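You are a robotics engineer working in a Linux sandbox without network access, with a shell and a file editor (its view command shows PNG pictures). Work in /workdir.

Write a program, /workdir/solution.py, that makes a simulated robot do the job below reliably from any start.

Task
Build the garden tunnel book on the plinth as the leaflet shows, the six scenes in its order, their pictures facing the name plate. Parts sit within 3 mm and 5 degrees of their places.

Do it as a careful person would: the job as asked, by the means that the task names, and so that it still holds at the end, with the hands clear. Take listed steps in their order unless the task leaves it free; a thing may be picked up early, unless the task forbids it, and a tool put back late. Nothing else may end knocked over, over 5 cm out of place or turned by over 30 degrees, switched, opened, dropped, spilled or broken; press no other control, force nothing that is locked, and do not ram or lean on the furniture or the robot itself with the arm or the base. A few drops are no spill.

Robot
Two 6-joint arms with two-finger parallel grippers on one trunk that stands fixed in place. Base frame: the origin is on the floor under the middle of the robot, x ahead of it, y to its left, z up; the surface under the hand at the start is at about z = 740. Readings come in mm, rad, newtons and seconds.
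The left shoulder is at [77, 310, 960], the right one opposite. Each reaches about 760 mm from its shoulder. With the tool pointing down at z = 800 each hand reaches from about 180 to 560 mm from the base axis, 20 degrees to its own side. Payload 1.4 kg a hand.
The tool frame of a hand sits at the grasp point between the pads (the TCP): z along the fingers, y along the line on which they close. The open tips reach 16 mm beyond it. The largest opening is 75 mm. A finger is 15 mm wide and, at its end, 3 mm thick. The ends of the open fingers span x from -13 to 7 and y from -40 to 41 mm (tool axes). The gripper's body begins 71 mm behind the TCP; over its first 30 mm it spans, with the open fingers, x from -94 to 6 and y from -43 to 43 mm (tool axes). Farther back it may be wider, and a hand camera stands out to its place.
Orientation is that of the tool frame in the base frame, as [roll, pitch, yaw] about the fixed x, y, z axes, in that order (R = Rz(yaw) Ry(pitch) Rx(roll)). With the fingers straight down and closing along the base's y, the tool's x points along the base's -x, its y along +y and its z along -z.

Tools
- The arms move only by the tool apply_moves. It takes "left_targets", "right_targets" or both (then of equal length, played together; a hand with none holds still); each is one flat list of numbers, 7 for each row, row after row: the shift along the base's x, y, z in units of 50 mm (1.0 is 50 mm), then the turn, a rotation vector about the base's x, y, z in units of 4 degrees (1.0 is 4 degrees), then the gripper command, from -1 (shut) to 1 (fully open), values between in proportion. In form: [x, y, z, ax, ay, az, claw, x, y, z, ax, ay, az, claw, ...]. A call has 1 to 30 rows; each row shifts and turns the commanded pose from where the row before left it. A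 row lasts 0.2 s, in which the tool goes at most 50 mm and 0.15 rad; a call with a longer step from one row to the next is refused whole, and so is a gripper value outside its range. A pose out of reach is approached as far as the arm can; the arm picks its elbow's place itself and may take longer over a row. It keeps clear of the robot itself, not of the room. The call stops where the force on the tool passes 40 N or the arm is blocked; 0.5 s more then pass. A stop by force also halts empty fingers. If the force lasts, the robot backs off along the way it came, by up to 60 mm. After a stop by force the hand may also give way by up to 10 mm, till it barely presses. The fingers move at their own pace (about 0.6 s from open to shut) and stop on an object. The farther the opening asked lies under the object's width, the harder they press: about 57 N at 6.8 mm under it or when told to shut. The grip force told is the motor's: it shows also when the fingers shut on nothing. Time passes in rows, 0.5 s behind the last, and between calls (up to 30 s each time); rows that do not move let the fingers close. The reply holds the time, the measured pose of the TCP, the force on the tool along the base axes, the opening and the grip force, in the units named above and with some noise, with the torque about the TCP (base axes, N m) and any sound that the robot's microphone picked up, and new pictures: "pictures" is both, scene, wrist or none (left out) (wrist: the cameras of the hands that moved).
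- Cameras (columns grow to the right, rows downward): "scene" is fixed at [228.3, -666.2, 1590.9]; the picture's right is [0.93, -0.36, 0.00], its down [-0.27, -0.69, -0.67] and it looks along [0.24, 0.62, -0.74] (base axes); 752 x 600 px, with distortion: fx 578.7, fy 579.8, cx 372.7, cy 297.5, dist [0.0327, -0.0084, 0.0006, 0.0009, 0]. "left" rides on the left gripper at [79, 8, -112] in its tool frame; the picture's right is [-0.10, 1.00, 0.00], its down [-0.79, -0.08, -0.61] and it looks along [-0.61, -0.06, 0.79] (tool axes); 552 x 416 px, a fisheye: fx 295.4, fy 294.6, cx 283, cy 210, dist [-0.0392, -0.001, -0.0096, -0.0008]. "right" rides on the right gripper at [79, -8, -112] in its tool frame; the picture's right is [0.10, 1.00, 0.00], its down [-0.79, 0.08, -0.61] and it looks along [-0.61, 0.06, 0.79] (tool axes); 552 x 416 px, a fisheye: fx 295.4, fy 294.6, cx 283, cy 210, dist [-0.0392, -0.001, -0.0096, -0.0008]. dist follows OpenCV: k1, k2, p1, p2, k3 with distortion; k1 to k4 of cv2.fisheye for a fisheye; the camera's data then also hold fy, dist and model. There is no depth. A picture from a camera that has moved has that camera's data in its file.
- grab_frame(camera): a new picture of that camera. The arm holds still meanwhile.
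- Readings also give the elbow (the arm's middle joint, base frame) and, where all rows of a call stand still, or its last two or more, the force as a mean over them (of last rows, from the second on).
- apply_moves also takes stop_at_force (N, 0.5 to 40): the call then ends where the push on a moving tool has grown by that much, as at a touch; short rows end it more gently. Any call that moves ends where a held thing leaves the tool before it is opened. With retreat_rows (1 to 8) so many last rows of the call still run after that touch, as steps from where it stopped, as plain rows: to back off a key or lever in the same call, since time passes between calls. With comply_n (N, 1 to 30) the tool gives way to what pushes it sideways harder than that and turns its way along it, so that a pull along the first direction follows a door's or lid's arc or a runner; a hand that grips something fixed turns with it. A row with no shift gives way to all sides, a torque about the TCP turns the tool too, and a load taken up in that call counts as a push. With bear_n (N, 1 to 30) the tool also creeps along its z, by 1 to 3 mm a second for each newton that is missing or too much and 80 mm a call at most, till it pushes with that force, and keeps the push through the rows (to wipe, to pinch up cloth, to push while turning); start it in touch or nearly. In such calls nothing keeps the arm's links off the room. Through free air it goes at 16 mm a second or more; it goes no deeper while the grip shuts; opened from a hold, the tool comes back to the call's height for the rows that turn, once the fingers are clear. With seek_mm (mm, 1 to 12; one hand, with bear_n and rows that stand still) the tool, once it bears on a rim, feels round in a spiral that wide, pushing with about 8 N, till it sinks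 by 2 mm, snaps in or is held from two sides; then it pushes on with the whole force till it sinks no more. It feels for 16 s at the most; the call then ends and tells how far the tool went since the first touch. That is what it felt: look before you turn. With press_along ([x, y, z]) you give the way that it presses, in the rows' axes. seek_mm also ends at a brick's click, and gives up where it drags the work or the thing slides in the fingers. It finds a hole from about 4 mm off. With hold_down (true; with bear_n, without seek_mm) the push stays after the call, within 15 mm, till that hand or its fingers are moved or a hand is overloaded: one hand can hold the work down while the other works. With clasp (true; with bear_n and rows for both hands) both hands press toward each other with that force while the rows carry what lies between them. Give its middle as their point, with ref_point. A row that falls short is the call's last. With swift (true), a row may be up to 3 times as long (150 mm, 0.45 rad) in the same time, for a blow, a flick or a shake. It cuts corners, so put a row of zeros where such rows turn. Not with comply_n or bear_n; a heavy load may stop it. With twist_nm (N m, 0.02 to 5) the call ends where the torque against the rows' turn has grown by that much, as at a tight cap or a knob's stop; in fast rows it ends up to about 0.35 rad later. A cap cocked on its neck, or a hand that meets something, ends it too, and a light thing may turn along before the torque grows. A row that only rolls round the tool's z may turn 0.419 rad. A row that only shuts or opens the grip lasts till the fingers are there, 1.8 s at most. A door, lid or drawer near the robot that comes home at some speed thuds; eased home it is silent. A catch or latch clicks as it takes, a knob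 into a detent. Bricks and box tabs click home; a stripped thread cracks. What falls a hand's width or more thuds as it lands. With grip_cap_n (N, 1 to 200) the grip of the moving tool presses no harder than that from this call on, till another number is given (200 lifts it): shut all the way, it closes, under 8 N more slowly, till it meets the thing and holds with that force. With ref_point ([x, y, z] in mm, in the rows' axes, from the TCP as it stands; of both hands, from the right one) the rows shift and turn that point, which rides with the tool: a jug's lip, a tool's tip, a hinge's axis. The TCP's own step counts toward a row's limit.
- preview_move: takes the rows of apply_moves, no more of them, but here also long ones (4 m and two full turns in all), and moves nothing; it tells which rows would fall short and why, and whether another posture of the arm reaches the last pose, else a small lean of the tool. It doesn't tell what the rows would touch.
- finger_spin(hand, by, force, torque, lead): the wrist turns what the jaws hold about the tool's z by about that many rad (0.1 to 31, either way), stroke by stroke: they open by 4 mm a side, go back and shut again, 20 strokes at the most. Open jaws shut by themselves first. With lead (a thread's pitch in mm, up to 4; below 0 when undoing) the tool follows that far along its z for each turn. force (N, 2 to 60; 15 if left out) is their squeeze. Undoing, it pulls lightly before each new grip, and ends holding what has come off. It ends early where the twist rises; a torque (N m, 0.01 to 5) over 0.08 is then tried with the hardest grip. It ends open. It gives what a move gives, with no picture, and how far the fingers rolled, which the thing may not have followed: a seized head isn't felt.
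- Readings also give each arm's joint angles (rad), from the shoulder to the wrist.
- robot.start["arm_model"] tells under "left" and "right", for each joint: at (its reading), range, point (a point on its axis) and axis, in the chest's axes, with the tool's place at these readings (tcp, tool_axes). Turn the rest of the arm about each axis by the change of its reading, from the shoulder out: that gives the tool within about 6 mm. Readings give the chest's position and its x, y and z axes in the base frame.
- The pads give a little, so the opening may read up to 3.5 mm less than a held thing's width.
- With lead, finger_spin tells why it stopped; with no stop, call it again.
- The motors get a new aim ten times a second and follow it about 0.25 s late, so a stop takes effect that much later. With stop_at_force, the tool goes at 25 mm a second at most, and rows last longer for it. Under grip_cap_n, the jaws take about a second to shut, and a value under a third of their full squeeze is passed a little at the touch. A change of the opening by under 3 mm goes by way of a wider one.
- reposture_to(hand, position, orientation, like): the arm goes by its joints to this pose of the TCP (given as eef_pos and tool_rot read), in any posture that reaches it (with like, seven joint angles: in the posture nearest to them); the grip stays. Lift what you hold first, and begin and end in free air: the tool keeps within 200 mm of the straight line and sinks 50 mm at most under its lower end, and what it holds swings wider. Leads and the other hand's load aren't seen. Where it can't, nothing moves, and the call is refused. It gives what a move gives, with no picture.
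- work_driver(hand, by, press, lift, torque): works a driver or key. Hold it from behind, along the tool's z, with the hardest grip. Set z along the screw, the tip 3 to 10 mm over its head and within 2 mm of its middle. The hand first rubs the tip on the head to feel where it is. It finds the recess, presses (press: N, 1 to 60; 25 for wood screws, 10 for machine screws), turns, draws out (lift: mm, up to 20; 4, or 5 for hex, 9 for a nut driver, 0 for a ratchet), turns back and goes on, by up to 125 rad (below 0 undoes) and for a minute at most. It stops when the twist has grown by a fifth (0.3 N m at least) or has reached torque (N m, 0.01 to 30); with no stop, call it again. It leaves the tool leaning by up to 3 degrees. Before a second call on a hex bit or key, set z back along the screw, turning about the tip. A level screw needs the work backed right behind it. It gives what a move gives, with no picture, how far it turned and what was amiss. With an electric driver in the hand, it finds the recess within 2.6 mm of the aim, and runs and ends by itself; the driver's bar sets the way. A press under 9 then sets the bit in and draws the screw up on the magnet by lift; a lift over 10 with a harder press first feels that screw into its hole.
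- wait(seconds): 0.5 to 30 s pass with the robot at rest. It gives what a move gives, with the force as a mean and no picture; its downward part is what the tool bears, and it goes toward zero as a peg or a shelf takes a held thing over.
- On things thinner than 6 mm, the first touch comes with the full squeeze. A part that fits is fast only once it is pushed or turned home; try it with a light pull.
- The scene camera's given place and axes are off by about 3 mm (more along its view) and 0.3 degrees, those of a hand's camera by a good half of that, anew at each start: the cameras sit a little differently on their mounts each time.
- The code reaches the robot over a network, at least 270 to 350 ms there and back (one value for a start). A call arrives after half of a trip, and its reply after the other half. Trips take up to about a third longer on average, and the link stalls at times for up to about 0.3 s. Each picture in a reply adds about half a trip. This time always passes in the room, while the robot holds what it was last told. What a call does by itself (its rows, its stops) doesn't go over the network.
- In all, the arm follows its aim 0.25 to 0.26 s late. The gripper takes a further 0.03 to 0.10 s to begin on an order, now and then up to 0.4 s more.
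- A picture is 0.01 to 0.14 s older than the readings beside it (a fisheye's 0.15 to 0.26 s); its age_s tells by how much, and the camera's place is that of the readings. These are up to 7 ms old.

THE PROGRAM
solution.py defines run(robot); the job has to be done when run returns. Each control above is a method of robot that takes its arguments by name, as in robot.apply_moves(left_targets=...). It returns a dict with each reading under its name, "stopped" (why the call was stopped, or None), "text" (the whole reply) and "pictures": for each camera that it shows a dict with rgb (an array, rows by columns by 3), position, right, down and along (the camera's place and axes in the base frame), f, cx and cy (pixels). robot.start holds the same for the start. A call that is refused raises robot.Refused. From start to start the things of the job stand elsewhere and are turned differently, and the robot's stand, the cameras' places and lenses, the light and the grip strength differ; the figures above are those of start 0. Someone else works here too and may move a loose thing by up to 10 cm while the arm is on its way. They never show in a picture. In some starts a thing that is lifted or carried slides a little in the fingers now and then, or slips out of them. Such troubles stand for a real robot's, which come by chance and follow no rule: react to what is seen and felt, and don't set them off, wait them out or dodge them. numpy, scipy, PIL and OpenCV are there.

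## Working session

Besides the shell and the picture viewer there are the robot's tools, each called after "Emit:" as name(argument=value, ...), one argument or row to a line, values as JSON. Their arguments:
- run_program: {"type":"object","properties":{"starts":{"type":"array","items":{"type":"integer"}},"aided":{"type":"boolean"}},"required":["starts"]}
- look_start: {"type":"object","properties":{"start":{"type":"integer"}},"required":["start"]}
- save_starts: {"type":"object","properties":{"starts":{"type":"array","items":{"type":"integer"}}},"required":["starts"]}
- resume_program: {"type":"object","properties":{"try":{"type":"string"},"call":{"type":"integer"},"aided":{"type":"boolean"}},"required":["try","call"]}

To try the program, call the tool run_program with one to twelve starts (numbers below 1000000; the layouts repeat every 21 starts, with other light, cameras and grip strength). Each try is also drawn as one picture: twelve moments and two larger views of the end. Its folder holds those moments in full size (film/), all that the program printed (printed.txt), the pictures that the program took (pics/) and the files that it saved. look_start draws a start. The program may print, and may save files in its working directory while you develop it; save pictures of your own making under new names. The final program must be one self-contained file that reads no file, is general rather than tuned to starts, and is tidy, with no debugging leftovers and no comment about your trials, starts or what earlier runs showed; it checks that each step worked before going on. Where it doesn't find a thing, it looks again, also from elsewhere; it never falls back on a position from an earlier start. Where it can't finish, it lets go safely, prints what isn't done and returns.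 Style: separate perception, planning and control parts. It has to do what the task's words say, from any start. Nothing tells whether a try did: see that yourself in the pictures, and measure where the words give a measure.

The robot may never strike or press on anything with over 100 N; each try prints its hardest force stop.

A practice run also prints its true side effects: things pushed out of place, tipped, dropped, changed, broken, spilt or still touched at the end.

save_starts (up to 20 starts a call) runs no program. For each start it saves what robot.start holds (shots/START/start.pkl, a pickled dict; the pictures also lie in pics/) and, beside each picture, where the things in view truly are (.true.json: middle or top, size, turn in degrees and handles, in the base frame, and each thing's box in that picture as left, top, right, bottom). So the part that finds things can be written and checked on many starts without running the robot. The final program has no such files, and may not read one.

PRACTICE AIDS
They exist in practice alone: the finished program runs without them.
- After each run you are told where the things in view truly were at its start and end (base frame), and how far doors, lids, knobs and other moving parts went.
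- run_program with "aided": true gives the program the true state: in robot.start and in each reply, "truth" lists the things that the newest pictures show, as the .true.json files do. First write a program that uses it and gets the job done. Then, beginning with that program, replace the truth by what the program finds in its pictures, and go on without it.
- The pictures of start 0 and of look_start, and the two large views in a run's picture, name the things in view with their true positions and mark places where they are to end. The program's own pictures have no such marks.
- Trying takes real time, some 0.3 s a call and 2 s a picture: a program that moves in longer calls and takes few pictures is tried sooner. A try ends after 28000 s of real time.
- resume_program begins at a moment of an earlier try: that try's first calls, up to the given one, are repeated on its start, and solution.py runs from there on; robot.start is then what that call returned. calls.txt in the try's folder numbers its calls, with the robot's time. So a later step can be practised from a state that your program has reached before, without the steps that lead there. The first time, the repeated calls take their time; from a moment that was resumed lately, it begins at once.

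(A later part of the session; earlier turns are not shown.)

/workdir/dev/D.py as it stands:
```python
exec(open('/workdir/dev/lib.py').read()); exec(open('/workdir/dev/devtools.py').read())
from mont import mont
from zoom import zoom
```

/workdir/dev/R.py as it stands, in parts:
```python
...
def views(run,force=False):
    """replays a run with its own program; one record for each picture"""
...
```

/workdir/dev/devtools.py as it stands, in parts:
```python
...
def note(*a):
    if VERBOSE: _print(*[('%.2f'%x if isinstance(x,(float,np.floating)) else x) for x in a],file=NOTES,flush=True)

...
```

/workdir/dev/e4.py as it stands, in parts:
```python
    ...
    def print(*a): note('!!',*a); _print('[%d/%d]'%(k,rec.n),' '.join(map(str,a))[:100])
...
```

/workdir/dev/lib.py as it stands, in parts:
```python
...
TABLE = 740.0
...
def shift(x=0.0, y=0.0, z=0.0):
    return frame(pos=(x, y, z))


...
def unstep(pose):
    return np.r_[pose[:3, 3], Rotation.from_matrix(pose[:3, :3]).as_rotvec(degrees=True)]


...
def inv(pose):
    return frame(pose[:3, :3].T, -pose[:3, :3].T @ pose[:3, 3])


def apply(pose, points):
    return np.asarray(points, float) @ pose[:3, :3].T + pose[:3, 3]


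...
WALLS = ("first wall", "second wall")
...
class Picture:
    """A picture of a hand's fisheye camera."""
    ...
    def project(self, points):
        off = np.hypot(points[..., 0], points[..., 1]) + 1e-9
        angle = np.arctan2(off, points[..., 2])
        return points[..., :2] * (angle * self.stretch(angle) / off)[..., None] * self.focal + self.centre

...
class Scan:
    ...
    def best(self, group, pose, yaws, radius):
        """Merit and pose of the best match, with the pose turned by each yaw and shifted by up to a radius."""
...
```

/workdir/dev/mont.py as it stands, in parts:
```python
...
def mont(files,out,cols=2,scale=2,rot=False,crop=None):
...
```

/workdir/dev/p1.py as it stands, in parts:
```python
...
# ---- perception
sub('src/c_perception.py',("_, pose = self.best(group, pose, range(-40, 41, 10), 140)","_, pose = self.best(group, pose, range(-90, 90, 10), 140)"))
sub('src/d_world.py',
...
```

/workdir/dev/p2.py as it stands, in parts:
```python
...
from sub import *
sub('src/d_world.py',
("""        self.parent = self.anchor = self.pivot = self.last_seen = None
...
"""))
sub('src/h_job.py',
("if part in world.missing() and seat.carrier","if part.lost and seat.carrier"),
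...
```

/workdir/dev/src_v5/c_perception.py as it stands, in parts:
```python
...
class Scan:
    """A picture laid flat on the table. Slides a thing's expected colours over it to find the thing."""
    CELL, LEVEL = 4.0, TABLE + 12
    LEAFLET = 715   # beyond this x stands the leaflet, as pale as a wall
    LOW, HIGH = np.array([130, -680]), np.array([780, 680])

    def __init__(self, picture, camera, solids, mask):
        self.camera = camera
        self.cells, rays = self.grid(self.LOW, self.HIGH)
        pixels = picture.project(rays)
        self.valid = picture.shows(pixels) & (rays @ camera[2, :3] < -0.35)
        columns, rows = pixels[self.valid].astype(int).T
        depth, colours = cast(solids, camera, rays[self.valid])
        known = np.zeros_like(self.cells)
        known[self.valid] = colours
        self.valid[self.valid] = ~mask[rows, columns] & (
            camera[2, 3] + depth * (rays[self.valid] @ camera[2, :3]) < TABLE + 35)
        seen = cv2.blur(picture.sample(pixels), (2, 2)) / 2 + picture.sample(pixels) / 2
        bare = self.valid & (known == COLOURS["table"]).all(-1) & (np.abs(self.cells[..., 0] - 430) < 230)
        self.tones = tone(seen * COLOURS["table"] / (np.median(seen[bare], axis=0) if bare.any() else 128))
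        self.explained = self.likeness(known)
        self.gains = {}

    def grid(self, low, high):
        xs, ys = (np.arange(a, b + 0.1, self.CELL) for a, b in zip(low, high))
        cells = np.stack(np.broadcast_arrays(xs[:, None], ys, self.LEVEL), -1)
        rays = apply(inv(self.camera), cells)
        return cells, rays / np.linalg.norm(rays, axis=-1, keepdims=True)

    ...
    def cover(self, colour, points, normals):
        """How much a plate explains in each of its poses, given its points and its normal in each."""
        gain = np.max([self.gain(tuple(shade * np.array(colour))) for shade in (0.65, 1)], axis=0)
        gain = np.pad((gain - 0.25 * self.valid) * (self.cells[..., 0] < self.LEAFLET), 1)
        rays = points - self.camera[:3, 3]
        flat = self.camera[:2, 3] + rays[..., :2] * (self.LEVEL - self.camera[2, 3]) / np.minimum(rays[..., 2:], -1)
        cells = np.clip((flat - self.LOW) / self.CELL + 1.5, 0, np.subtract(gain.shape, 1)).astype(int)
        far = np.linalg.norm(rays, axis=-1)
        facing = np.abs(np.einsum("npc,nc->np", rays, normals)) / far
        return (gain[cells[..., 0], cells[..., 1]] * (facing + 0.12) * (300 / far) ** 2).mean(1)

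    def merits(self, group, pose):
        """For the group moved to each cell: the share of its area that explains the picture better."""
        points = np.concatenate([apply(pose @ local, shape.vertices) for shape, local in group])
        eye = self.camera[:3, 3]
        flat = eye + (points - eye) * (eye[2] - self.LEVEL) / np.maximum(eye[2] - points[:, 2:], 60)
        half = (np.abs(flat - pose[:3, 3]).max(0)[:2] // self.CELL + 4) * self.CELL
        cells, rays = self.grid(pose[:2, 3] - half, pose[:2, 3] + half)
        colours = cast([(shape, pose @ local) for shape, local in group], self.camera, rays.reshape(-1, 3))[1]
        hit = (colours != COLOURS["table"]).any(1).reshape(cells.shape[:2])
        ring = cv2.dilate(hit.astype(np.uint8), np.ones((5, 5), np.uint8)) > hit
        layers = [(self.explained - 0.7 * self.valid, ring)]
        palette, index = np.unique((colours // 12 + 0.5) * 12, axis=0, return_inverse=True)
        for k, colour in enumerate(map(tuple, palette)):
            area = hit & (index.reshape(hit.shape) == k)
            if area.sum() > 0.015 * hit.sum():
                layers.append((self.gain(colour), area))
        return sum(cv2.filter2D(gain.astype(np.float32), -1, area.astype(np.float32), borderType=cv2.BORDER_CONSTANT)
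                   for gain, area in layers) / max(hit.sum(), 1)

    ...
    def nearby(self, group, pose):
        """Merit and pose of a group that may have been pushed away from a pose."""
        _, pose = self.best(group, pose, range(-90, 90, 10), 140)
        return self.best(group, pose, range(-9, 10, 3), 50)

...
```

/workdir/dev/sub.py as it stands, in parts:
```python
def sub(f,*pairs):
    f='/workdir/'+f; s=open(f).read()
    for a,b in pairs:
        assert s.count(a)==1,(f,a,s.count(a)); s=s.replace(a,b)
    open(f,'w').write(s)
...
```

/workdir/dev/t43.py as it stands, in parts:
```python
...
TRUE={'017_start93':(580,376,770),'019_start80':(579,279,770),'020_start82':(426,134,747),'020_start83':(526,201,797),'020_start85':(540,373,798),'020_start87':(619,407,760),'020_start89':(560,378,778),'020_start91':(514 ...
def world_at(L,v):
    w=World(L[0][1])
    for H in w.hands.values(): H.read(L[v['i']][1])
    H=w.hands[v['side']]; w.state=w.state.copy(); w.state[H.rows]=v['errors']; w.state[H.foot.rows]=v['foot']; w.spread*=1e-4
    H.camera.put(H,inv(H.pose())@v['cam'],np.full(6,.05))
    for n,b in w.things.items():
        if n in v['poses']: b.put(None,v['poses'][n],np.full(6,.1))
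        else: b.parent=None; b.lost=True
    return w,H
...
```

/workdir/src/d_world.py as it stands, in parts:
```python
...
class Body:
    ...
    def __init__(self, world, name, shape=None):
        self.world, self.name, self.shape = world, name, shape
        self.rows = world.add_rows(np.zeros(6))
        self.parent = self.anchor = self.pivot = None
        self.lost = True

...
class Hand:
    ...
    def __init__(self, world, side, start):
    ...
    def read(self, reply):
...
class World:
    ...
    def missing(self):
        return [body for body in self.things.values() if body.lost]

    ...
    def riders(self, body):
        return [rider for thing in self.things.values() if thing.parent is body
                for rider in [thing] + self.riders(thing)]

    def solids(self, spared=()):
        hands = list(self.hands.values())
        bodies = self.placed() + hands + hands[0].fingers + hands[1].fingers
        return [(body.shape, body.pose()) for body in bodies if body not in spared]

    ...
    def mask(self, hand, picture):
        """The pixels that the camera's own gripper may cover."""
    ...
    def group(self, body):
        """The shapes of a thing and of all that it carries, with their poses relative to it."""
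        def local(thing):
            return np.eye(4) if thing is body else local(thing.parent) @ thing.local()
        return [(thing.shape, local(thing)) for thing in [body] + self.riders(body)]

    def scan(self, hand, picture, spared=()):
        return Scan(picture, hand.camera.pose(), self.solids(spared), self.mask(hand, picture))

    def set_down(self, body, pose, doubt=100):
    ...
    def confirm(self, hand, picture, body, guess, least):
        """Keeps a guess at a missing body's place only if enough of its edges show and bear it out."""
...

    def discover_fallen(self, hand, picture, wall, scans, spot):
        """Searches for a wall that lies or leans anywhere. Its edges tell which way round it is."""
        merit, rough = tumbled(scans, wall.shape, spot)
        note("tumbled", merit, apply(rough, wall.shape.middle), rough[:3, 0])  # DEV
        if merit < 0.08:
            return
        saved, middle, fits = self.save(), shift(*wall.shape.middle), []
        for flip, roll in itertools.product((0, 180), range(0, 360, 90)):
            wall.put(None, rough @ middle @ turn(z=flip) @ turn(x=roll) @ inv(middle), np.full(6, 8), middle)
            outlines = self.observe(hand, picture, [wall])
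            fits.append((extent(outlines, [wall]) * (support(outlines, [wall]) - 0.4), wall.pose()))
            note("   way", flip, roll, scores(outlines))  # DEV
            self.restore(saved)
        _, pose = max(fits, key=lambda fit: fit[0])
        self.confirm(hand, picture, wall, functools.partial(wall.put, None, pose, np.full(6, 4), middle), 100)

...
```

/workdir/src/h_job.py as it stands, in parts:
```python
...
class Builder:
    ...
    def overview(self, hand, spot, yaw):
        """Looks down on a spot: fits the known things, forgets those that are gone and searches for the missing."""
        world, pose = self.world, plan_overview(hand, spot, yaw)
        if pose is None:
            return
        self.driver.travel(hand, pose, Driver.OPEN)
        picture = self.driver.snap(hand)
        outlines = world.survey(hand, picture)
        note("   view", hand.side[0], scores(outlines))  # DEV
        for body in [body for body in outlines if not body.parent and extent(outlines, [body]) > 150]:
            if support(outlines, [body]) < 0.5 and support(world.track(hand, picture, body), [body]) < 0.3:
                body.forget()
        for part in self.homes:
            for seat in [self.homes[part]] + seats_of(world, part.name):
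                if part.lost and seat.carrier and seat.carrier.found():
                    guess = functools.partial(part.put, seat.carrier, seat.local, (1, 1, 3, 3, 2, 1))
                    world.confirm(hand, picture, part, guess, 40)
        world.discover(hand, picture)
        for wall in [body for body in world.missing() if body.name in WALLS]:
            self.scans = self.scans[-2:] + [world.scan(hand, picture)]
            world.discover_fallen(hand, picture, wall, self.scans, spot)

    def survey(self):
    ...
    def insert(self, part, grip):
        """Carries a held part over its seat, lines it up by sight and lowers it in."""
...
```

Emit:
run_program(
  starts=[110,111,112,113,114,115,116,117,118,119,120,121],
)

```text
start 110: the program ran to its end; ended at 662 s after 376 calls; force stops 0; side effects: none; picture: runs/024_start110/film.png
truly, at the start (base frame, mm): weighted plinth middle [456.0, 110.0, 753.0], turned -162.0 degrees; grooved wall middle [536.0, 460.0, 799.0], turned -94.0 degrees; grooved wall middle [533.0, 405.0, 799.0], turned -94.0 degrees; blue sky scene middle [593.0, 285.0, 786.0], turned -94.0 degrees; yellow cottage scene middle [505.0, 291.0, 786.0], turned -94.0 degrees; green fence scene middle [461.0, 293.0, 786.0], turned -94.0 degrees; purple vine scene middle [506.0, -111.0, 786.0], turned -88.0 degrees; pink blossom scene middle [549.0, 288.0, 786.0], turned -94.0 degrees; cream arch scene middle [572.0, -108.0, 786.0], turned -88.0 degrees; pergola roof middle [433.0, -275.0, 758.0], turned 35.0 degrees; gold crest middle [623.0, -237.0, 772.0], turned -88.0 degrees; board for roof and scenes middle [555.0, -181.0, 750.0], turned -88.0 degrees; board for walls and scenes middle [530.0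, 359.0, 751.0], turned -94.0 degrees
truly, at the end (base frame, mm): weighted plinth middle [323.0, 5.0, 753.0], turned 131.0 degrees; grooved wall middle [290.0, 42.0, 802.0], turned -48.0 degrees; grooved wall middle [356.0, -32.0, 802.0], turned 131.0 degrees; blue sky scene middle [293.0, -23.0, 803.0], turned 131.0 degrees; yellow cottage scene middle [305.0, -12.0, 803.0], turned 131.0 degrees; green fence scene middle [317.0, -1.0, 803.0], turned 131.0 degrees; purple vine scene middle [330.0, 10.0, 803.0], turned 131.0 degrees; pink blossom scene middle [341.0, 21.0, 803.0], turned 131.0 degrees; cream arch scene middle [352.0, 32.0, 803.0], turned 132.0 degrees; pergola roof middle [323.0, 5.0, 853.0], turned 131.0 degrees; gold crest middle [323.0, 5.0, 871.0], turned 131.0 degrees; board for walls and scenes middle [530.0, 359.0, 751.0], turned -94.0 degrees; board for roof and scenes middle [554.0, -182.0, 750.0], turned -88.0 degrees
[11/300] INJECT drop roof 0.0 [ 433. -276.  886.]
[11/302] the roof has slipped out

start 111: the program ran to its end; ended at 661 s after 406 calls; force stops 0; side effects: none; picture: runs/024_start111/film.png
truly, at the start (base frame, mm): weighted plinth middle [493.0, 85.0, 753.0], turned -9.0 degrees; grooved wall middle [525.0, 428.0, 799.0], turned -90.0 degrees; grooved wall middle [525.0, 373.0, 799.0], turned -90.0 degrees; blue sky scene middle [594.0, 257.0, 786.0], turned -90.0 degrees; yellow cottage scene middle [506.0, 256.0, 786.0], turned -90.0 degrees; green fence scene middle [462.0, 256.0, 786.0], turned -90.0 degrees; purple vine scene middle [492.0, -136.0, 786.0], turned -87.0 degrees; pink blossom scene middle [550.0, 256.0, 786.0], turned -90.0 degrees; cream arch scene middle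 [558.0, -133.0, 786.0], turned -87.0 degrees; pergola roof middle [455.0, -338.0, 760.0], turned -57.0 degrees; gold crest middle [610.0, -260.0, 772.0], turned -87.0 degrees; board for walls and scenes middle [525.0, 326.0, 751.0], turned -90.0 degrees; board for roof and scenes middle [542.0, -206.0, 750.0], turned -87.0 degrees
truly, at the end (base frame, mm): weighted plinth middle [321.0, 6.0, 753.0], turned -48.0 degrees; grooved wall middle [354.0, -31.0, 802.0], turned 132.0 degrees; grooved wall middle [288.0, 43.0, 802.0], turned -49.0 degrees; blue sky scene middle [351.0, 33.0, 803.0], turned -49.0 degrees; yellow cottage scene middle [340.0, 21.0, 803.0], turned -49.0 degrees; green fence scene middle [327.0, 11.0, 803.0], turned -49.0 degrees; purple vine scene middle [315.0, 1.0, 803.0], turned -49.0 degrees; pink blossom scene middle [303.0, -10.0, 803.0], turned -49.0 degrees; cream arch scene middle [292.0, -21.0, 803.0], turned -49.0 degrees; pergola roof middle [321.0, 6.0, 853.0], turned 131.0 degrees; gold crest middle [322.0, 5.0, 871.0], turned -49.0 degrees; board for walls and scenes middle [525.0, 326.0, 751.0], turned -90.0 degrees; board for roof and scenes middle [541.0, -206.0, 750.0], turned -87.0 degrees
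[4/88] the second wall has not gone in
[11/328] INJECT drop roof 0.0 [ 453. -338.  876.]
[11/330] the roof has slipped out

start 112: the program ran to its end; ended at 580 s after 335 calls; force stops 0; side effects: none; picture: runs/024_start112/film.png
truly, at the start (base frame, mm): weighted plinth middle [371.0, 36.0, 753.0], turned -5.0 degrees; grooved wall middle [525.0, 399.0, 799.0], turned -90.0 degrees; grooved wall middle [524.0, 344.0, 799.0], turned -90.0 degrees; blue sky scene middle [592.0, 227.0, 786.0], turned -90.0 degrees; yellow cottage scene middle [504.0, 228.0, 786.0], turned -90.0 degrees; green fence scene middle [460.0, 228.0, 786.0], turned -90.0 degrees; purple vine scene middle [475.0, -143.0, 786.0], turned -79.0 degrees; pink blossom scene middle [548.0, 227.0, 786.0], turned -90.0 degrees; cream arch scene middle [540.0, -130.0, 786.0], turned -79.0 degrees; pergola roof middle [515.0, -296.0, 760.0], turned 66.0 degrees; gold crest middle [611.0, -249.0, 772.0], turned -79.0 degrees; board for walls and scenes middle [524.0, 297.0, 751.0], turned -90.0 degrees; board for roof and scenes middle [535.0, -205.0, 750.0], turned -79.0 degrees
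truly, at the end (base frame, mm): weighted plinth middle [324.0, 8.0, 753.0], turned -48.0 degrees; grooved wall middle [357.0, -29.0, 802.0], turned 132.0 degrees; grooved wall middle [290.0, 45.0, 802.0], turned -48.0 degrees; blue sky scene middle [353.0, 35.0, 803.0], turned -48.0 degrees; yellow cottage scene middle [341.0, 24.0, 803.0], turned -48.0 degrees; green fence scene middle [330.0, 13.0, 803.0], turned -48.0 degrees; purple vine scene middle [318.0, 3.0, 803.0], turned -48.0 degrees; pink blossom scene middle [306.0, -9.0, 803.0], turned -48.0 degrees; cream arch scene middle [294.0, -19.0, 803.0], turned -48.0 degrees; pergola roof middle [323.0, 7.0, 853.0], turned -48.0 degrees; gold crest middle [324.0, 8.0, 871.0], turned -48.0 degrees; board for walls and scenes middle [524.0, 297.0, 751.0], turned -90.0 degrees; board for roof and scenes middle [534.0, -205.0, 750.0], turned -79.0 degrees
[11/289] INJECT drop roof 1.0 [325.   8. 878.]
[11/291] the roof has slipped out

start 113: the program ran to its end; ended at 732 s after 401 calls; force stops 0; side effects: none; picture: runs/024_start113/film.png
truly, at the start (base frame, mm): weighted plinth middle [430.0, 38.0, 753.0], turned 7.0 degrees; grooved wall middle [555.0, 414.0, 799.0], turned -105.0 degrees; grooved wall middle [542.0, 361.0, 799.0], turned -105.0 degrees; blue sky scene middle [578.0, 231.0, 786.0], turned -105.0 degrees; yellow cottage scene middle [493.0, 253.0, 786.0], turned -105.0 degrees; green fence scene middle [450.0, 265.0, 786.0], turned -105.0 degrees; purple vine scene middle [515.0, -140.0, 786.0], turned -92.0 degrees; pink blossom scene middle [536.0, 242.0, 786.0], turned -105.0 degrees; cream arch scene middle [581.0, -142.0, 786.0], turned -92.0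 degrees; pergola roof middle [432.0, -308.0, 757.0], turned -104.0 degrees; gold crest middle [623.0, -273.0, 772.0], turned -92.0 degrees; board for roof and scenes middle [559.0, -213.0, 750.0], turned -92.0 degrees; board for walls and scenes middle [530.0, 316.0, 751.0], turned -105.0 degrees
truly, at the end (base frame, mm): weighted plinth middle [321.0, 7.0, 753.0], turned -48.0 degrees; grooved wall middle [355.0, -29.0, 802.0], turned 132.0 degrees; grooved wall middle [288.0, 44.0, 802.0], turned -48.0 degrees; blue sky scene middle [352.0, 33.0, 803.0], turned -48.0 degrees; yellow cottage scene middle [339.0, 24.0, 803.0], turned -48.0 degrees; green fence scene middle [328.0, 12.0, 803.0], turned -48.0 degrees; purple vine scene middle [315.0, 2.0, 803.0], turned -48.0 degrees; pink blossom scene middle [304.0, -9.0, 803.0], turned -48.0 degrees; cream arch scene middle [292.0, -20.0, 803.0], turned -48.0 degrees; pergola roof middle [329.0, -21.0, 860.0], turned 145.0 degrees; gold crest middle [623.0, -273.0, 772.0], turned -92.0 degrees; board for walls and scenes middle [530.0, 316.0, 751.0], turned -105.0 degrees; board for roof and scenes middle [559.0, -213.0, 750.0], turned -92.0 degrees
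[11/297] INJECT drop roof 0.9 [332. -20. 882.]
[11/299] the roof has slipped out
[11/350] cannot find: roof
[11/399] cannot find: roof
[11/399] NOT DONE ['roof', 'crest']

start 114: the program ran to its end; ended at 663 s after 399 calls; force stops 0; side effects: none; picture: runs/024_start114/film.png
truly, at the start (base frame, mm): weighted plinth middle [414.0, 76.0, 753.0], turned -31.0 degrees; grooved wall middle [551.0, 424.0, 799.0], turned -94.0 degrees; grooved wall middle [547.0, 369.0, 799.0], turned -94.0 degrees; blue sky scene middle [608.0, 249.0, 786.0], turned -94.0 degrees; yellow cottage scene middle [520.0, 254.0, 786.0], turned -94.0 degrees; green fence scene middle [476.0, 257.0, 786.0], turned -94.0 degrees; purple vine scene middle [467.0, -159.0, 786.0], turned -75.0 degrees; pink blossom scene middle [564.0, 251.0, 786.0], turned -94.0 degrees; cream arch scene middle [530.0, -141.0, 786.0], turned -75.0 degrees; pergola roof middle [506.0, -369.0, 759.0], turned -102.0 degrees; gold crest middle [610.0, -254.0, 772.0], turned -75.0 degrees; board for roof and scenes middle [531.0, -216.0, 750.0], turned -75.0 degrees; board for walls and scenes middle [544.0, 323.0, 751.0], turned -94.0 degrees
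truly, at the end (base frame, mm): weighted plinth middle [326.0, 0.0, 753.0], turned -48.0 degrees; grooved wall middle [360.0, -36.0, 802.0], turned 132.0 degrees; grooved wall middle [293.0, 37.0, 802.0], turned -48.0 degrees; blue sky scene middle [356.0, 28.0, 803.0], turned -48.0 degrees; yellow cottage scene middle [344.0, 16.0, 803.0], turned -48.0 degrees; green fence scene middle [333.0, 5.0, 803.0], turned -48.0 degrees; purple vine scene middle [321.0, -6.0, 803.0], turned -48.0 degrees; pink blossom scene middle [308.0, -15.0, 803.0], turned -48.0 degrees; cream arch scene middle [296.0, -27.0, 803.0], turned -47.0 degrees; pergola roof middle [327.0, 1.0, 853.0], turned 132.0 degrees; gold crest middle [327.0, 0.0, 871.0], turned -48.0 degrees; board for walls and scenes middle [544.0, 323.0, 751.0], turned -94.0 degrees; board for roof and scenes middle [530.0, -216.0, 750.0], turned -75.0 degrees
[1/16] the plinth has been moved
[11/303] INJECT drop roof 0.45 [ 429. -191.  894.]
[11/305] the roof has slipped out
[11/322] the right arm has stopped: stopped in row 5 (right hand): the held thing left the tool; the commande

start 115: the program ran to its end; ended at 769 s after 412 calls; force stops 0; side effects: none; picture: runs/024_start115/film.png
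truly, at the start (base frame, mm): weighted plinth middle [428.0, 11.0, 753.0], turned -93.0 degrees; grooved wall middle [536.0, 380.0, 799.0], turned -89.0 degrees; grooved wall middle [536.0, 325.0, 799.0], turned -89.0 degrees; blue sky scene middle [606.0, 210.0, 786.0], turned -89.0 degrees; yellow cottage scene middle [518.0, 209.0, 786.0], turned -89.0 degrees; green fence scene middle [474.0, 208.0, 786.0], turned -89.0 degrees; purple vine scene middle [484.0, -198.0, 786.0], turned -90.0 degrees; pink blossom scene middle [562.0, 209.0, 786.0], turned -89.0 degrees; cream arch scene middle [550.0, -198.0, 786.0], turned -90.0 degrees; pergola roof middle [393.0, -217.0, 756.0], turned -84.0 degrees; gold crest middle [596.0, -328.0, 772.0], turned -90.0 degrees; board for roof and scenes middle [530.0, -270.0, 750.0], turned -90.0 degrees; board for walls and scenes middle [537.0, 279.0, 751.0], turned -89.0 degrees
truly, at the end (base frame, mm): weighted plinth middle [328.0, 3.0, 753.0], turned -47.0 degrees; grooved wall middle [361.0, -32.0, 802.0], turned 133.0 degrees; grooved wall middle [294.0, 39.0, 802.0], turned -47.0 degrees; blue sky scene middle [356.0, 31.0, 803.0], turned -47.0 degrees; yellow cottage scene middle [345.0, 20.0, 803.0], turned -47.0 degrees; green fence scene middle [333.0, 9.0, 803.0], turned -47.0 degrees; purple vine scene middle [321.0, -2.0, 803.0], turned -47.0 degrees; pink blossom scene middle [309.0, -13.0, 803.0], turned -47.0 degrees; cream arch scene middle [297.0, -24.0, 803.0], turned -46.0 degrees; pergola roof middle [338.0, -107.0, 793.0], turned -150.0 degrees; gold crest middle [596.0, -328.0, 772.0], turned -90.0 degrees; board for roof and scenes middle [530.0, -270.0, 750.0], turned -90.0 degrees; board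 for walls and scenes middle [537.0, 279.0, 751.0], turned -89.0 degrees
[11/308] INJECT drop roof 0.6 [ 337. -101.  887.]
[11/310] the roof has slipped out
[11/361] cannot find: roof
[11/410] cannot find: roof
[11/410] NOT DONE ['roof', 'crest']

start 116: the program ran to its end; ended at 625 s after 355 calls; force stops 0; side effects: none; picture: runs/024_start116/film.png
truly, at the start (base frame, mm): weighted plinth middle [513.0, 73.0, 753.0], turned 79.0 degrees; grooved wall middle [538.0, 420.0, 799.0], turned -91.0 degrees; grooved wall middle [537.0, 365.0, 799.0], turned -91.0 degrees; blue sky scene middle [604.0, 247.0, 786.0], turned -91.0 degrees; yellow cottage scene middle [516.0, 248.0, 786.0], turned -91.0 degrees; green fence scene middle [472.0, 249.0, 786.0], turned -91.0 degrees; purple vine scene middle [512.0, -137.0, 786.0], turned -97.0 degrees; pink blossom scene middle [560.0, 248.0, 786.0], turned -91.0 degrees; cream arch scene middle [578.0, -145.0, 786.0], turned -97.0 degrees; pergola roof middle [431.0, -133.0, 757.0], turned 91.0 degrees; gold crest middle [608.0, -280.0, 772.0], turned -97.0 degrees; board for roof and scenes middle [550.0, -214.0, 750.0], turned -97.0 degrees; board for walls and scenes middle [537.0, 318.0, 751.0], turned -91.0 degrees
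truly, at the end (base frame, mm): weighted plinth middle [312.0, 30.0, 753.0], turned 134.0 degrees; grooved wall middle [278.0, 65.0, 802.0], turned -46.0 degrees; grooved wall middle [347.0, -6.0, 802.0], turned 134.0 degrees; blue sky scene middle [283.0, 2.0, 803.0], turned 134.0 degrees; yellow cottage scene middle [296.0, 13.0, 803.0], turned 134.0 degrees; green fence scene middle [307.0, 24.0, 803.0], turned 134.0 degrees; purple vine scene middle [318.0, 35.0, 803.0], turned 134.0 degrees; pink blossom scene middle [329.0, 47.0, 803.0], turned 134.0 degrees; cream arch scene middle [341.0, 58.0, 803.0], turned 134.0 degrees; pergola roof middle [385.0, -141.0, 751.0], turned -41.0 degrees; gold crest middle [608.0, -280.0, 772.0], turned -97.0 degrees; board for walls and scenes middle [537.0, 318.0, 751.0], turned -91.0 degrees; board for roof and scenes middle [550.0, -214.0, 750.0], turned -97.0 degrees
[11/321] INJECT drop roof 0.6 [373. -29. 886.]
[11/323] the roof has slipped out
[11/345] the fingers have missed the roof
[11/353] the fingers have missed the roof
[11/353] NOT DONE ['roof', 'crest']

start 117: the program ran to its end; ended at 639 s after 381 calls; force stops 0; side effects: none; picture: runs/024_start117/film.png
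truly, at the start (base frame, mm): weighted plinth middle [487.0, 52.0, 753.0], turned 15.0 degrees; grooved wall middle [545.0, 427.0, 799.0], turned -91.0 degrees; grooved wall middle [544.0, 372.0, 799.0], turned -91.0 degrees; blue sky scene middle [611.0, 254.0, 786.0], turned -91.0 degrees; yellow cottage scene middle [523.0, 256.0, 786.0], turned -91.0 degrees; green fence scene middle [479.0, 256.0, 786.0], turned -91.0 degrees; purple vine scene middle [499.0, -164.0, 786.0], turned -85.0 degrees; pink blossom scene middle [567.0, 255.0, 786.0], turned -91.0 degrees; cream arch scene middle [565.0, -159.0, 786.0], turned -85.0 degrees; pergola roof middle [428.0, -313.0, 757.0], turned 179.0 degrees; gold crest middle [622.0, -285.0, 772.0], turned -85.0 degrees; board for walls and scenes middle [543.0, 325.0, 751.0], turned -91.0 degrees; board for roof and scenes middle [551.0, -232.0, 750.0], turned -85.0 degrees
truly, at the end (base frame, mm): weighted plinth middle [322.0, 9.0, 753.0], turned -48.0 degrees; grooved wall middle [355.0, -27.0, 802.0], turned 132.0 degrees; grooved wall middle [289.0, 46.0, 802.0], turned -48.0 degrees; blue sky scene middle [351.0, 36.0, 803.0], turned -48.0 degrees; yellow cottage scene middle [339.0, 26.0, 803.0], turned -48.0 degrees; green fence scene middle [327.0, 15.0, 803.0], turned -49.0 degrees; purple vine scene middle [316.0, 5.0, 803.0], turned -48.0 degrees; pink blossom scene middle [305.0, -7.0, 803.0], turned -48.0 degrees; cream arch scene middle [292.0, -17.0, 803.0], turned -48.0 degrees; pergola roof middle [322.0, 9.0, 853.0], turned 132.0 degrees; gold crest middle [322.0, 9.0, 871.0], turned -48.0 degrees; board for walls and scenes middle [543.0, 325.0, 751.0], turned -91.0 degrees; board for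 roof and scenes middle [550.0, -233.0, 750.0], turned -86.0 degrees
[11/306] the right arm has stopped: stopped in row 5 (right hand): the held thing left the tool; the commande

start 118: the program ran to its end; ended at 652 s after 396 calls; force stops 0; side effects: none; picture: runs/024_start118/film.png
truly, at the start (base frame, mm): weighted plinth middle [354.0, 28.0, 753.0], turned 129.0 degrees; grooved wall middle [533.0, 438.0, 799.0], turned -96.0 degrees; grooved wall middle [527.0, 383.0, 799.0], turned -96.0 degrees; blue sky scene middle [583.0, 260.0, 786.0], turned -96.0 degrees; yellow cottage scene middle [495.0, 269.0, 786.0], turned -96.0 degrees; green fence scene middle [452.0, 274.0, 786.0], turned -96.0 degrees; purple vine scene middle [484.0, -168.0, 786.0], turned -83.0 degrees; pink blossom scene middle [539.0, 265.0, 786.0], turned -96.0 degrees; cream arch scene middle [550.0, -160.0, 786.0], turned -83.0 degrees; pergola roof middle [468.0, -357.0, 760.0], turned -150.0 degrees; gold crest middle [611.0, -284.0, 772.0], turned -83.0 degrees; board for walls and scenes middle [522.0, 337.0, 751.0], turned -96.0 degrees; board for roof and scenes middle [539.0, -234.0, 750.0], turned -83.0 degrees
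truly, at the end (base frame, mm): weighted plinth middle [331.0, 1.0, 753.0], turned 129.0 degrees; grooved wall middle [300.0, 39.0, 802.0], turned -51.0 degrees; grooved wall middle [363.0, -38.0, 802.0], turned 129.0 degrees; blue sky scene middle [300.0, -25.0, 803.0], turned 129.0 degrees; yellow cottage scene middle [312.0, -15.0, 803.0], turned 129.0 degrees; green fence scene middle [325.0, -4.0, 803.0], turned 129.0 degrees; purple vine scene middle [337.0, 7.0, 803.0], turned 129.0 degrees; pink blossom scene middle [350.0, 16.0, 803.0], turned 129.0 degrees; cream arch scene middle [362.0, 26.0, 803.0], turned 129.0 degrees; pergola roof middle [331.0, 1.0, 853.0], turned -51.0 degrees; gold crest middle [331.0, 1.0, 871.0], turned 129.0 degrees; board for walls and scenes middle [522.0, 337.0, 751.0], turned -96.0 degrees; board for roof and scenes middle [538.0, -234.0, 750.0], turned -84.0 degrees
[11/313] INJECT drop roof 0.3 [ 463. -239.  878.]
[11/315] the roof has slipped out

start 119: the program ran to its end; ended at 675 s after 392 calls; force stops 0; side effects: none; picture: runs/024_start119/film.png
truly, at the start (base frame, mm): weighted plinth middle [497.0, 103.0, 753.0], turned 43.0 degrees; grooved wall middle [523.0, 481.0, 799.0], turned -89.0 degrees; grooved wall middle [524.0, 426.0, 799.0], turned -89.0 degrees; blue sky scene middle [593.0, 311.0, 786.0], turned -89.0 degrees; yellow cottage scene middle [505.0, 310.0, 786.0], turned -89.0 degrees; green fence scene middle [461.0, 309.0, 786.0], turned -89.0 degrees; purple vine scene middle [478.0, -103.0, 786.0], turned -84.0 degrees; pink blossom scene middle [549.0, 310.0, 786.0], turned -89.0 degrees; cream arch scene middle [544.0, -96.0, 786.0], turned -84.0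 degrees; pergola roof middle [495.0, -281.0, 760.0], turned 112.0 degrees; gold crest middle [604.0, -220.0, 772.0], turned -84.0 degrees; board for walls and scenes middle [524.0, 380.0, 751.0], turned -89.0 degrees; board for roof and scenes middle [532.0, -170.0, 750.0], turned -84.0 degrees
truly, at the end (base frame, mm): weighted plinth middle [325.0, 19.0, 753.0], turned -46.0 degrees; grooved wall middle [360.0, -17.0, 802.0], turned 134.0 degrees; grooved wall middle [291.0, 54.0, 802.0], turned -46.0 degrees; blue sky scene middle [355.0, 46.0, 803.0], turned -46.0 degrees; yellow cottage scene middle [342.0, 36.0, 803.0], turned -46.0 degrees; green fence scene middle [331.0, 24.0, 803.0], turned -46.0 degrees; purple vine scene middle [319.0, 13.0, 803.0], turned -46.0 degrees; pink blossom scene middle [309.0, 2.0, 803.0], turned -46.0 degrees; cream arch scene middle [298.0, -9.0, 803.0], turned -46.0 degrees; pergola roof middle [325.0, 19.0, 853.0], turned -46.0 degrees; gold crest middle [325.0, 20.0, 871.0], turned -46.0 degrees; board for walls and scenes middle [524.0, 380.0, 751.0], turned -89.0 degrees; board for roof and scenes middle [532.0, -170.0, 750.0], turned -84.0 degrees
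[11/306] INJECT drop roof 0.15 [ 474. -235.  885.]
[11/308] the roof has slipped out

start 120: the program ran to its end; ended at 698 s after 387 calls; force stops 0; side effects: none; picture: runs/024_start120/film.png
truly, at the start (base frame, mm): weighted plinth middle [350.0, 97.0, 753.0], turned 113.0 degrees; grooved wall middle [552.0, 486.0, 799.0], turned -104.0 degrees; grooved wall middle [538.0, 433.0, 799.0], turned -104.0 degrees; blue sky scene middle [575.0, 303.0, 786.0], turned -104.0 degrees; yellow cottage scene middle [490.0, 325.0, 786.0], turned -104.0 degrees; green fence scene middle [447.0, 336.0, 786.0], turned -104.0 degrees; purple vine scene middle [499.0, -100.0, 786.0], turned -84.0 degrees; pink blossom scene middle [533.0, 314.0, 786.0], turned -104.0 degrees; cream arch scene middle [564.0, -94.0, 786.0], turned -84.0 degrees; pergola roof middle [471.0, -263.0, 760.0], turned -168.0 degrees; gold crest middle [624.0, -218.0, 772.0], turned -84.0 degrees; board for walls and scenes middle [527.0, 388.0, 751.0], turned -104.0 degrees
truly, at the end (base frame, mm): weighted plinth middle [323.0, 5.0, 753.0], turned 132.0 degrees; grooved wall middle [290.0, 42.0, 802.0], turned -48.0 degrees; grooved wall middle [356.0, -32.0, 802.0], turned 132.0 degrees; blue sky scene middle [292.0, -21.0, 803.0], turned 132.0 degrees; yellow cottage scene middle [305.0, -11.0, 803.0], turned 131.0 degrees; green fence scene middle [318.0, -1.0, 803.0], turned 132.0 degrees; purple vine scene middle [329.0, 10.0, 803.0], turned 132.0 degrees; pink blossom scene middle [341.0, 21.0, 803.0], turned 132.0 degrees; cream arch scene middle [353.0, 30.0, 803.0], turned 132.0 degrees; pergola roof middle [323.0, 5.0, 853.0], turned -48.0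 degrees; gold crest middle [323.0, 5.0, 871.0], turned 132.0 degrees; board for walls and scenes middle [527.0, 388.0, 751.0], turned -104.0 degrees; board for roof and scenes middle [550.0, -168.0, 750.0], turned -85.0 degrees
[11/301] INJECT drop roof 0.45 [ 434. -145.  877.]
[11/303] the roof has slipped out

start 121: the program ran to its end; ended at 645 s after 377 calls; force stops 0; side effects: none; picture: runs/024_start121/film.png
truly, at the start (base frame, mm): weighted plinth middle [387.0, -35.0, 753.0], turned 120.0 degrees; grooved wall middle [538.0, 321.0, 799.0], turned -93.0 degrees; grooved wall middle [535.0, 266.0, 799.0], turned -93.0 degrees; blue sky scene middle [597.0, 146.0, 786.0], turned -93.0 degrees; yellow cottage scene middle [510.0, 150.0, 786.0], turned -93.0 degrees; green fence scene middle [466.0, 153.0, 786.0], turned -93.0 degrees; purple vine scene middle [493.0, -235.0, 786.0], turned -92.0 degrees; pink blossom scene middle [553.0, 148.0, 786.0], turned -93.0 degrees; cream arch scene middle [559.0, -236.0, 786.0], turned -92.0 degrees; pergola roof middle [418.0, -384.0, 758.0], turned -148.0 degrees; gold crest middle [602.0, -368.0, 772.0], turned -92.0 degrees; board for roof and scenes middle [537.0, -308.0, 750.0], turned -92.0 degrees; board for walls and scenes middle [533.0, 219.0, 751.0], turned -93.0 degrees
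truly, at the end (base frame, mm): weighted plinth middle [324.0, -4.0, 753.0], turned 131.0 degrees; grooved wall middle [291.0, 34.0, 802.0], turned -49.0 degrees; grooved wall middle [356.0, -41.0, 802.0], turned 131.0 degrees; blue sky scene middle [293.0, -31.0, 803.0], turned 131.0 degrees; yellow cottage scene middle [305.0, -20.0, 803.0], turned 131.0 degrees; green fence scene middle [317.0, -9.0, 803.0], turned 131.0 degrees; purple vine scene middle [330.0, 3.0, 803.0], turned 131.0 degrees; pink blossom scene middle [342.0, 11.0, 803.0], turned 131.0 degrees; cream arch scene middle [354.0, 23.0, 803.0], turned 131.0 degrees; pergola roof middle [324.0, -3.0, 853.0], turned -49.0 degrees; gold crest middle [324.0, -3.0, 871.0], turned 131.0 degrees; board for roof and scenes middle [537.0, -308.0, 750.0], turned -92.0 degrees; board for walls and scenes middle [532.0, 219.0, 751.0], turned -93.0 degrees
[11/301] INJECT drop roof 0.0 [ 417. -385.  886.]
[11/303] the roof has slipped out
```

```bash
cd /workdir; sed -n '/INJECT/,/NOT DONE/p' runs/024_start116/notes.txt | cut -c1-150 | grep -v "^   view\|fit roof [0-9]*/[0-9] \|   look"; echo; sed -n '/== step 4/,/== step 5/p' runs/024_start111/notes.txt | cut -c1-170 | grep -v "   look"; python - <<'E'
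exec(open('/workdir/dev/R.py').read())
ims=[]
for run,t in (('024_start113',(329,-21,860)),('024_start115',(338,-107,793)),('024_start116',(385,-141,751))):
    V,L=views(run); best=[]
    for v in V:
        if v['tag']!=11 or v['n']<{'3':300,'5':311,'6':324}[run[-1]]: continue
        pic=Picture(v['data']); px=pic.project(apply(inv(v['cam']),t)); best.append((np.linalg.norm(px-(283,160))+np.linalg.norm(v['cam'][:3,3]-t)/3,v['n'],pic,px))
    for _,n,pic,px in sorted(best,key=lambda b:b[0])[:1]:
        x,y=px.astype(int); im=np.clip(pic.rgb[max(y-110,0):y+110,max(x-130,0):x+130,::-1],0,255).astype(np.uint8); ims.append(cv2.resize(im[::-1,::-1],None,fx=2,fy=2,interpolation=cv2.INTER_CUBIC))
mont(ims,'/workdir/pics/roofs.png',3,1)
E
```

```text
!! INJECT drop roof 0.60 [373. -29. 886.]
!! the roof has slipped out
discover roof 0.44 [ 390. -140.  740.    0.    0.  138.]
  fit roof 480/45 [ 385.6  -141.49  751.71   -1.69    0.09  138.69]
discover roof 0.35 [ 386. -136.  740.    0.    0.  138.]
  fit roof 364/18 [311.9   29.74 841.88   0.12  -0.01 134.17]
  fit roof 364/18 [311.9   29.74 841.88   0.01   0.1  -45.83]
discover roof 0.54 [ 390. -140.  740.    0.    0.  138.]
  fit roof 438/33 [ 391.66 -139.21  745.2    -0.74    2.03  137.54]
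  fit roof 410/17 [311.89  29.74 841.87   0.12  -0.01 134.17]
  fit roof 411/16 [311.89  29.74 841.87   0.01   0.1  -45.83]
discover roof 0.55 [ 390. -136.  740.    0.    0.  138.]
  fit roof 465/39 [ 385.17 -139.69  753.23   -0.07    0.22  138.4 ]
discover roof 0.14 [ 394. -152.  740.    0.    0.  141.]
discover roof 0.38 [ 390. -156.  740.    0.    0.  138.]
  fit roof 376/56 [ 384.8  -144.23  751.82   -0.46    0.97  138.48]
take roof right flip 180 tilt 10
   aim [-1.22  1.41 32.98] lean 0.10 joints [0.43 0.49 1.87 0.69 1.72 1.06]
   aim [-0.6   0.73  1.26] lean 0.23 joints [0.43 0.56 1.92 0.58 1.71 1.07]
   closing lean 0 abs 0.00
   shut 0.00 [-0.74 -0.11 -0.31 -0.12 -0.09  0.07]
!! the fingers have missed the roof
take roof right flip 180 tilt 10
   aim [ 0.47  0.14 38.42] lean 0.22 joints [0.44 0.48 1.87 0.71 1.71 1.06]
   aim [-0.22 -1.98  0.15] lean 0.27 joints [0.43 0.57 1.9  0.58 1.71 1.06]
   closing lean 0 abs -0.00
   shut 0.00 [0.21 0.15 0.55 0.05 0.1  0.01]
!! the fingers have missed the roof
!! NOT DONE ['roof', 'crest']

== step 4 call 63 t 122.70 real 211 cpu 23
take second wall left flip 0 tilt 10
   aim [-3.78  0.42 51.25] lean -0.02 joints [-0.27  0.89  0.9   1.18  1.52 -0.25]
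   second guess second wall 266.83 0.45 260.88 0.25
   second guess second wall 266.83 0.45 249.52 0.17
   aim [ 0.48 -0.21 -1.36] lean -0.04 joints [-0.26  0.92  1.04  0.99  1.52 -0.25]
   closing lean 0 abs -0.04
   shut 14.30 [-0.6  -0.17  2.79  0.18 -0.02  0.08]
  offset 0.21 17.34 [-0.1  -0.19 17.34  0.   -0.32 -0.16] in hand [-0.78  0.09  3.78  0.73  0.21  0.23]
  offset 2.09 3.03 [ 1.97 -0.31  3.03 -0.12 -0.24 -0.19] in hand [-0.83  0.1   3.85  0.78  0.23  0.22]
  offset 0.44 2.30 [ 0.31  0.23  2.3   0.15  0.05 -0.2 ] in hand [-0.81  0.1   3.82  0.75  0.25  0.22]
   REPLY l t 168.60 F [ 0.1 -2.3 14.8] miss [-0.1 -1.2  8.2 -0.2 -0.1 -0.3] op 14.30 [] None
  offset 2.40 -0.69 [-2.25  0.47 -0.69  0.02  0.45 -0.24] in hand [-0.81  0.09  3.85  0.7   0.25  0.19]
!! the second wall has not gone in
   REPLY l t 172.10 F [ 4.1 -3.6  0.9] miss [  2.5  -1.4 -10.6   0.2   0.1   0.3] op 14.30 [] None
  offset 0.25 16.73 [ 0.06  0.25 16.73 -0.01  0.09 -0.06] in hand [-0.89  0.08  3.94  0.6   0.29  0.17]
  offset 1.04 6.00 [ 0.99  0.26  6.   -0.05 -0.06 -0.07] in hand [-0.89  0.09  3.92  0.62  0.31  0.16]
  offset 0.27 3.58 [ 0.12  0.27  3.58 -0.01  0.09 -0.08] in hand [-0.86  0.08  3.89  0.59  0.31  0.16]
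  offset 0.32 -11.34 [  0.2    0.31 -11.34   0.07  -0.04  -0.08] in hand [-0.86  0.08  4.08  0.6   0.26  0.17]
  offset 0.55 -13.94 [ -0.17   0.54 -13.94   0.09  -0.05  -0.05] in hand [-0.72  0.08  3.78  0.58  0.24  0.19]
  seated 1 0.50 0.22 [-0.2   0.5   0.22 -0.08  0.   -0.03]
== step 5 call 108 t 193.50 real 349 cpu 33Traceback (most recent call last):
  File "<stdin>", line 1, in <module>
  File "<string>", line 1, in <module>
  File "<string>", line 2, in <module>
ModuleNotFoundError: No module named 'mont'
```

View /workdir/pics/roofs.png

```text
The path /workdir/pics/roofs.png does not exist. Please provide a valid path.
```

```bash
cd /workdir; cat > dev/t47.py <<'E'
exec(open('/workdir/dev/R.py').read())
ims=[]
for run,t in (('024_start113',(329,-21,860)),('024_start115',(338,-107,793)),('024_start116',(385,-141,751))):
    V,L=views(run); best=[]
    for v in V:
        if v['tag']!=11 or v['n']<{'3':300,'5':311,'6':324}[run[-1]]: continue
        pic=Picture(v['data']); px=pic.project(apply(inv(v['cam']),t)); best.append((np.linalg.norm(px-(283,160))+np.linalg.norm(v['cam'][:3,3]-t)/3,v['n'],pic,px))
    for _,n,pic,px in sorted(best,key=lambda b:b[0])[:1]:
        x,y=px.astype(int); im=np.clip(pic.rgb[max(y-110,0):y+110,max(x-130,0):x+130,::-1],0,255).astype(np.uint8); ims.append(cv2.resize(im[::-1,::-1],None,fx=2,fy=2,interpolation=cv2.INTER_CUBIC))
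mont(ims,'/workdir/pics/roofs.png',3,1)
E
python dev/t47.py
```

```text
(no output)
```

View /workdir/pics/roofs.png

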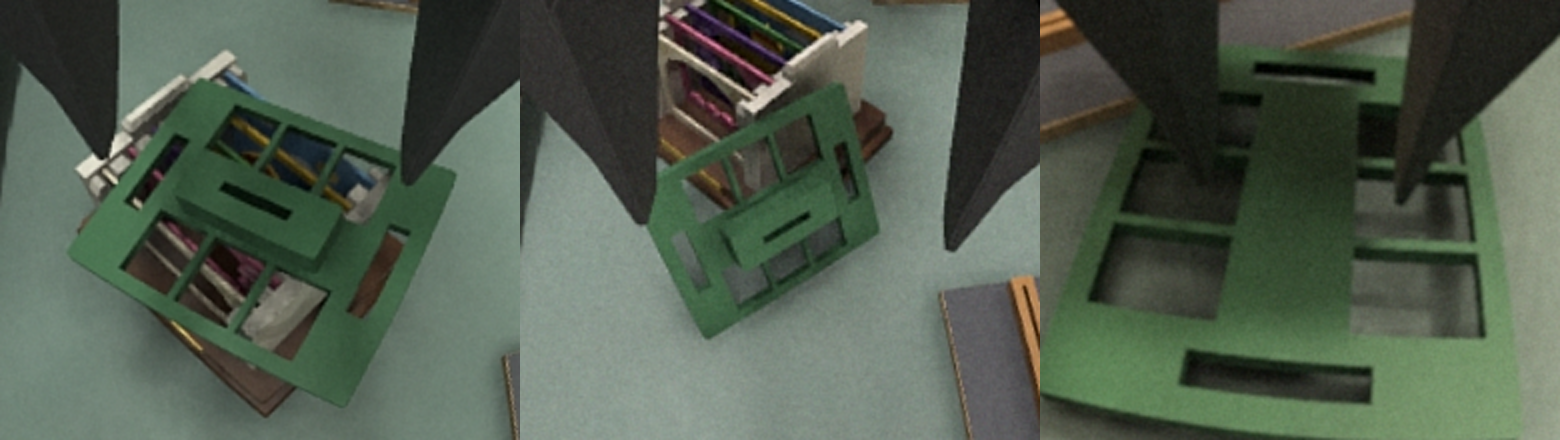

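```bash
cd /workdir; python - <<'E'
import sys; sys.path.insert(0,'dev')
from sub import *
sub('src/c_perception.py',
('''    """A picture laid flat on the table. Slides a thing's expected colours over it to find the thing."""
    CELL, LEVEL = 4.0, TABLE + 12
''','''    """A picture laid flat on a floor. Slides a thing's expected colours over it to find the thing."""
    CELL = 4.0
'''),
('''    def __init__(self, picture, camera, solids, mask):
        self.camera = camera
''','''    def __init__(self, picture, camera, solids, mask, floor):
        self.camera, self.level = camera, floor + 12
'''),
("camera[2, :3]) < TABLE + 35)","camera[2, :3]) < floor + 35)"),
("xs[:, None], ys, self.LEVEL)","xs[:, None], ys, self.level)"),
("(self.LEVEL - self.camera[2, 3])","(self.level - self.camera[2, 3])"),
("(eye[2] - self.LEVEL)","(eye[2] - self.level)"),
)
sub('src/d_world.py',
('''    def scan(self, hand, picture, spared=()):
        return Scan(picture, hand.camera.pose(), self.solids(spared), self.mask(hand, picture))
''','''    def scan(self, hand, picture, spared=(), floor=TABLE):
        return Scan(picture, hand.camera.pose(), self.solids(spared), self.mask(hand, picture), floor)
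'''),
('''    def discover_fallen(self''','''    def discover_on_book(self, hand, picture, roof):
        """Searches for a roof that lies askew on the walls."""
        top = self.things["plinth"].pose() @ shift(z=108)
        merit, pose = self.scan(hand, picture, floor=top[2, 3]).nearby(self.group(roof), top)
        note("on book", merit, unstep(pose))  # DEV
        if merit > 0.2:
            self.confirm(hand, picture, roof, functools.partial(roof.put, None, pose, (20, 20, 8, 8, 8, 10)), 150)

    def discover_fallen(self'''))
sub('src/h_job.py',
('''        for wall in [body for body in world.missing() if body.name in WALLS]:
            self.scans = self.scans[-2:] + [world.scan(hand, picture)]
            world.discover_fallen(hand, picture, wall, self.scans, spot)
''','''        for part in world.missing():
            if part.name in WALLS:
                self.scans = self.scans[-2:] + [world.scan(hand, picture)]
                world.discover_fallen(hand, picture, part, self.scans, spot)
            elif part.name == "roof" and world.riders(self.plinth):
                world.discover_on_book(hand, picture, part)
'''))
E
python dev/build.py; cat > dev/t48.py <<'E'
exec(open('/workdir/dev/R.py').read())
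src=open('/workdir/dev/t43.py').read(); exec(src[src.index('def world_at'):src.index('VERBOSE')])
for run,n0 in (('024_start113',300),('024_start115',311),('024_start110',303)):
    V,L=views(run)
    for v in [v for v in V if v['n']>=n0][:7]:
        w,H=world_at(L,v); R=w.things['roof']; R.lost=True; print(run,v['n']); w.discover_on_book(H,Picture(v['data']),R)
        if not R.lost: print('   FOUND',apply(R.pose(),(0,0,11)))
E
python dev/t48.py
```

```text
024_start113 303
on book 0.30 [334.   -20.   847.78  -0.05   0.12 -31.98]
  fit roof 626/74 [330.6  -20.23 849.29  -0.81  -7.86 -34.52]
   FOUND [329.23 -19.65 860.18]
024_start113 305
on book 0.18 [330.   -20.   847.78  -0.05   0.12 -31.98]
024_start113 307
on book 0.18 [334.   -20.   847.78  -0.05   0.12 -30.98]
024_start113 309
on book 0.16 [330.   -16.   847.78  -0.05   0.12 -30.98]
024_start113 312
on book 0.25 [330.   -16.   847.78  -0.05   0.12 -34.98]
  fit roof 537/73 [330.92 -20.34 848.75  -0.76  -7.77 -34.56]
   FOUND [329.56 -19.77 859.65]
024_start113 314
on book 0.38 [330.   -20.   847.78  -0.05   0.12 -37.98]
  fit roof 501/73 [330.35 -20.18 849.38  -0.94  -7.78 -34.49]
   FOUND [329.   -19.58 860.28]
024_start113 316
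on book 0.41 [334.   -24.   847.78  -0.05   0.12 -37.98]
  fit roof 541/85 [330.89 -20.5  848.99  -0.84  -7.86 -34.57]
   FOUND [329.52 -19.9  859.89]
024_start115 314
on book 0.02 [ 406.    144.    847.7     0.01    0.17 -100.05]
024_start115 316
on book 0.02 [358.   132.   847.7   -0.1    0.12 -13.04]
024_start115 318
on book 0.03 [482.   -64.   847.7   -0.05   0.15 -57.04]
024_start115 320
on book 0.02 [458.   -24.   847.7   -0.05   0.15 -57.04]
024_start115 322
on book 0.00 [ 514.    -28.    847.7     0.07    0.18 -136.05]
024_start115 324
on book 0.00 [450.   136.   847.7   -0.04   0.16 -68.05]
024_start115 327
on book 0.02 [ 230.   -136.    847.7    -0.      0.17  -91.05]
024_start110 306
on book 0.02 [198.    92.   847.86   0.13  -0.07  74.57]
024_start110 308
on book 0.00 [ 358.   -116.    847.86    0.14   -0.06   81.57]
024_start110 311
on book 0.00 [ 374.   -100.    847.86    0.14   -0.06   88.56]
024_start110 315
on book 0.00 [ 394.   -164.    847.86    0.16   -0.02  112.56]
024_start110 320
on book 0.15 [314.   -28.   847.86   0.18  -0.   131.56]
024_start110 321
on book 0.00 [382.   -76.   847.86   0.18   0.   131.56]
024_start110 323
on book 0.19 [322.   -12.   847.86   0.18  -0.01 125.56]
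```

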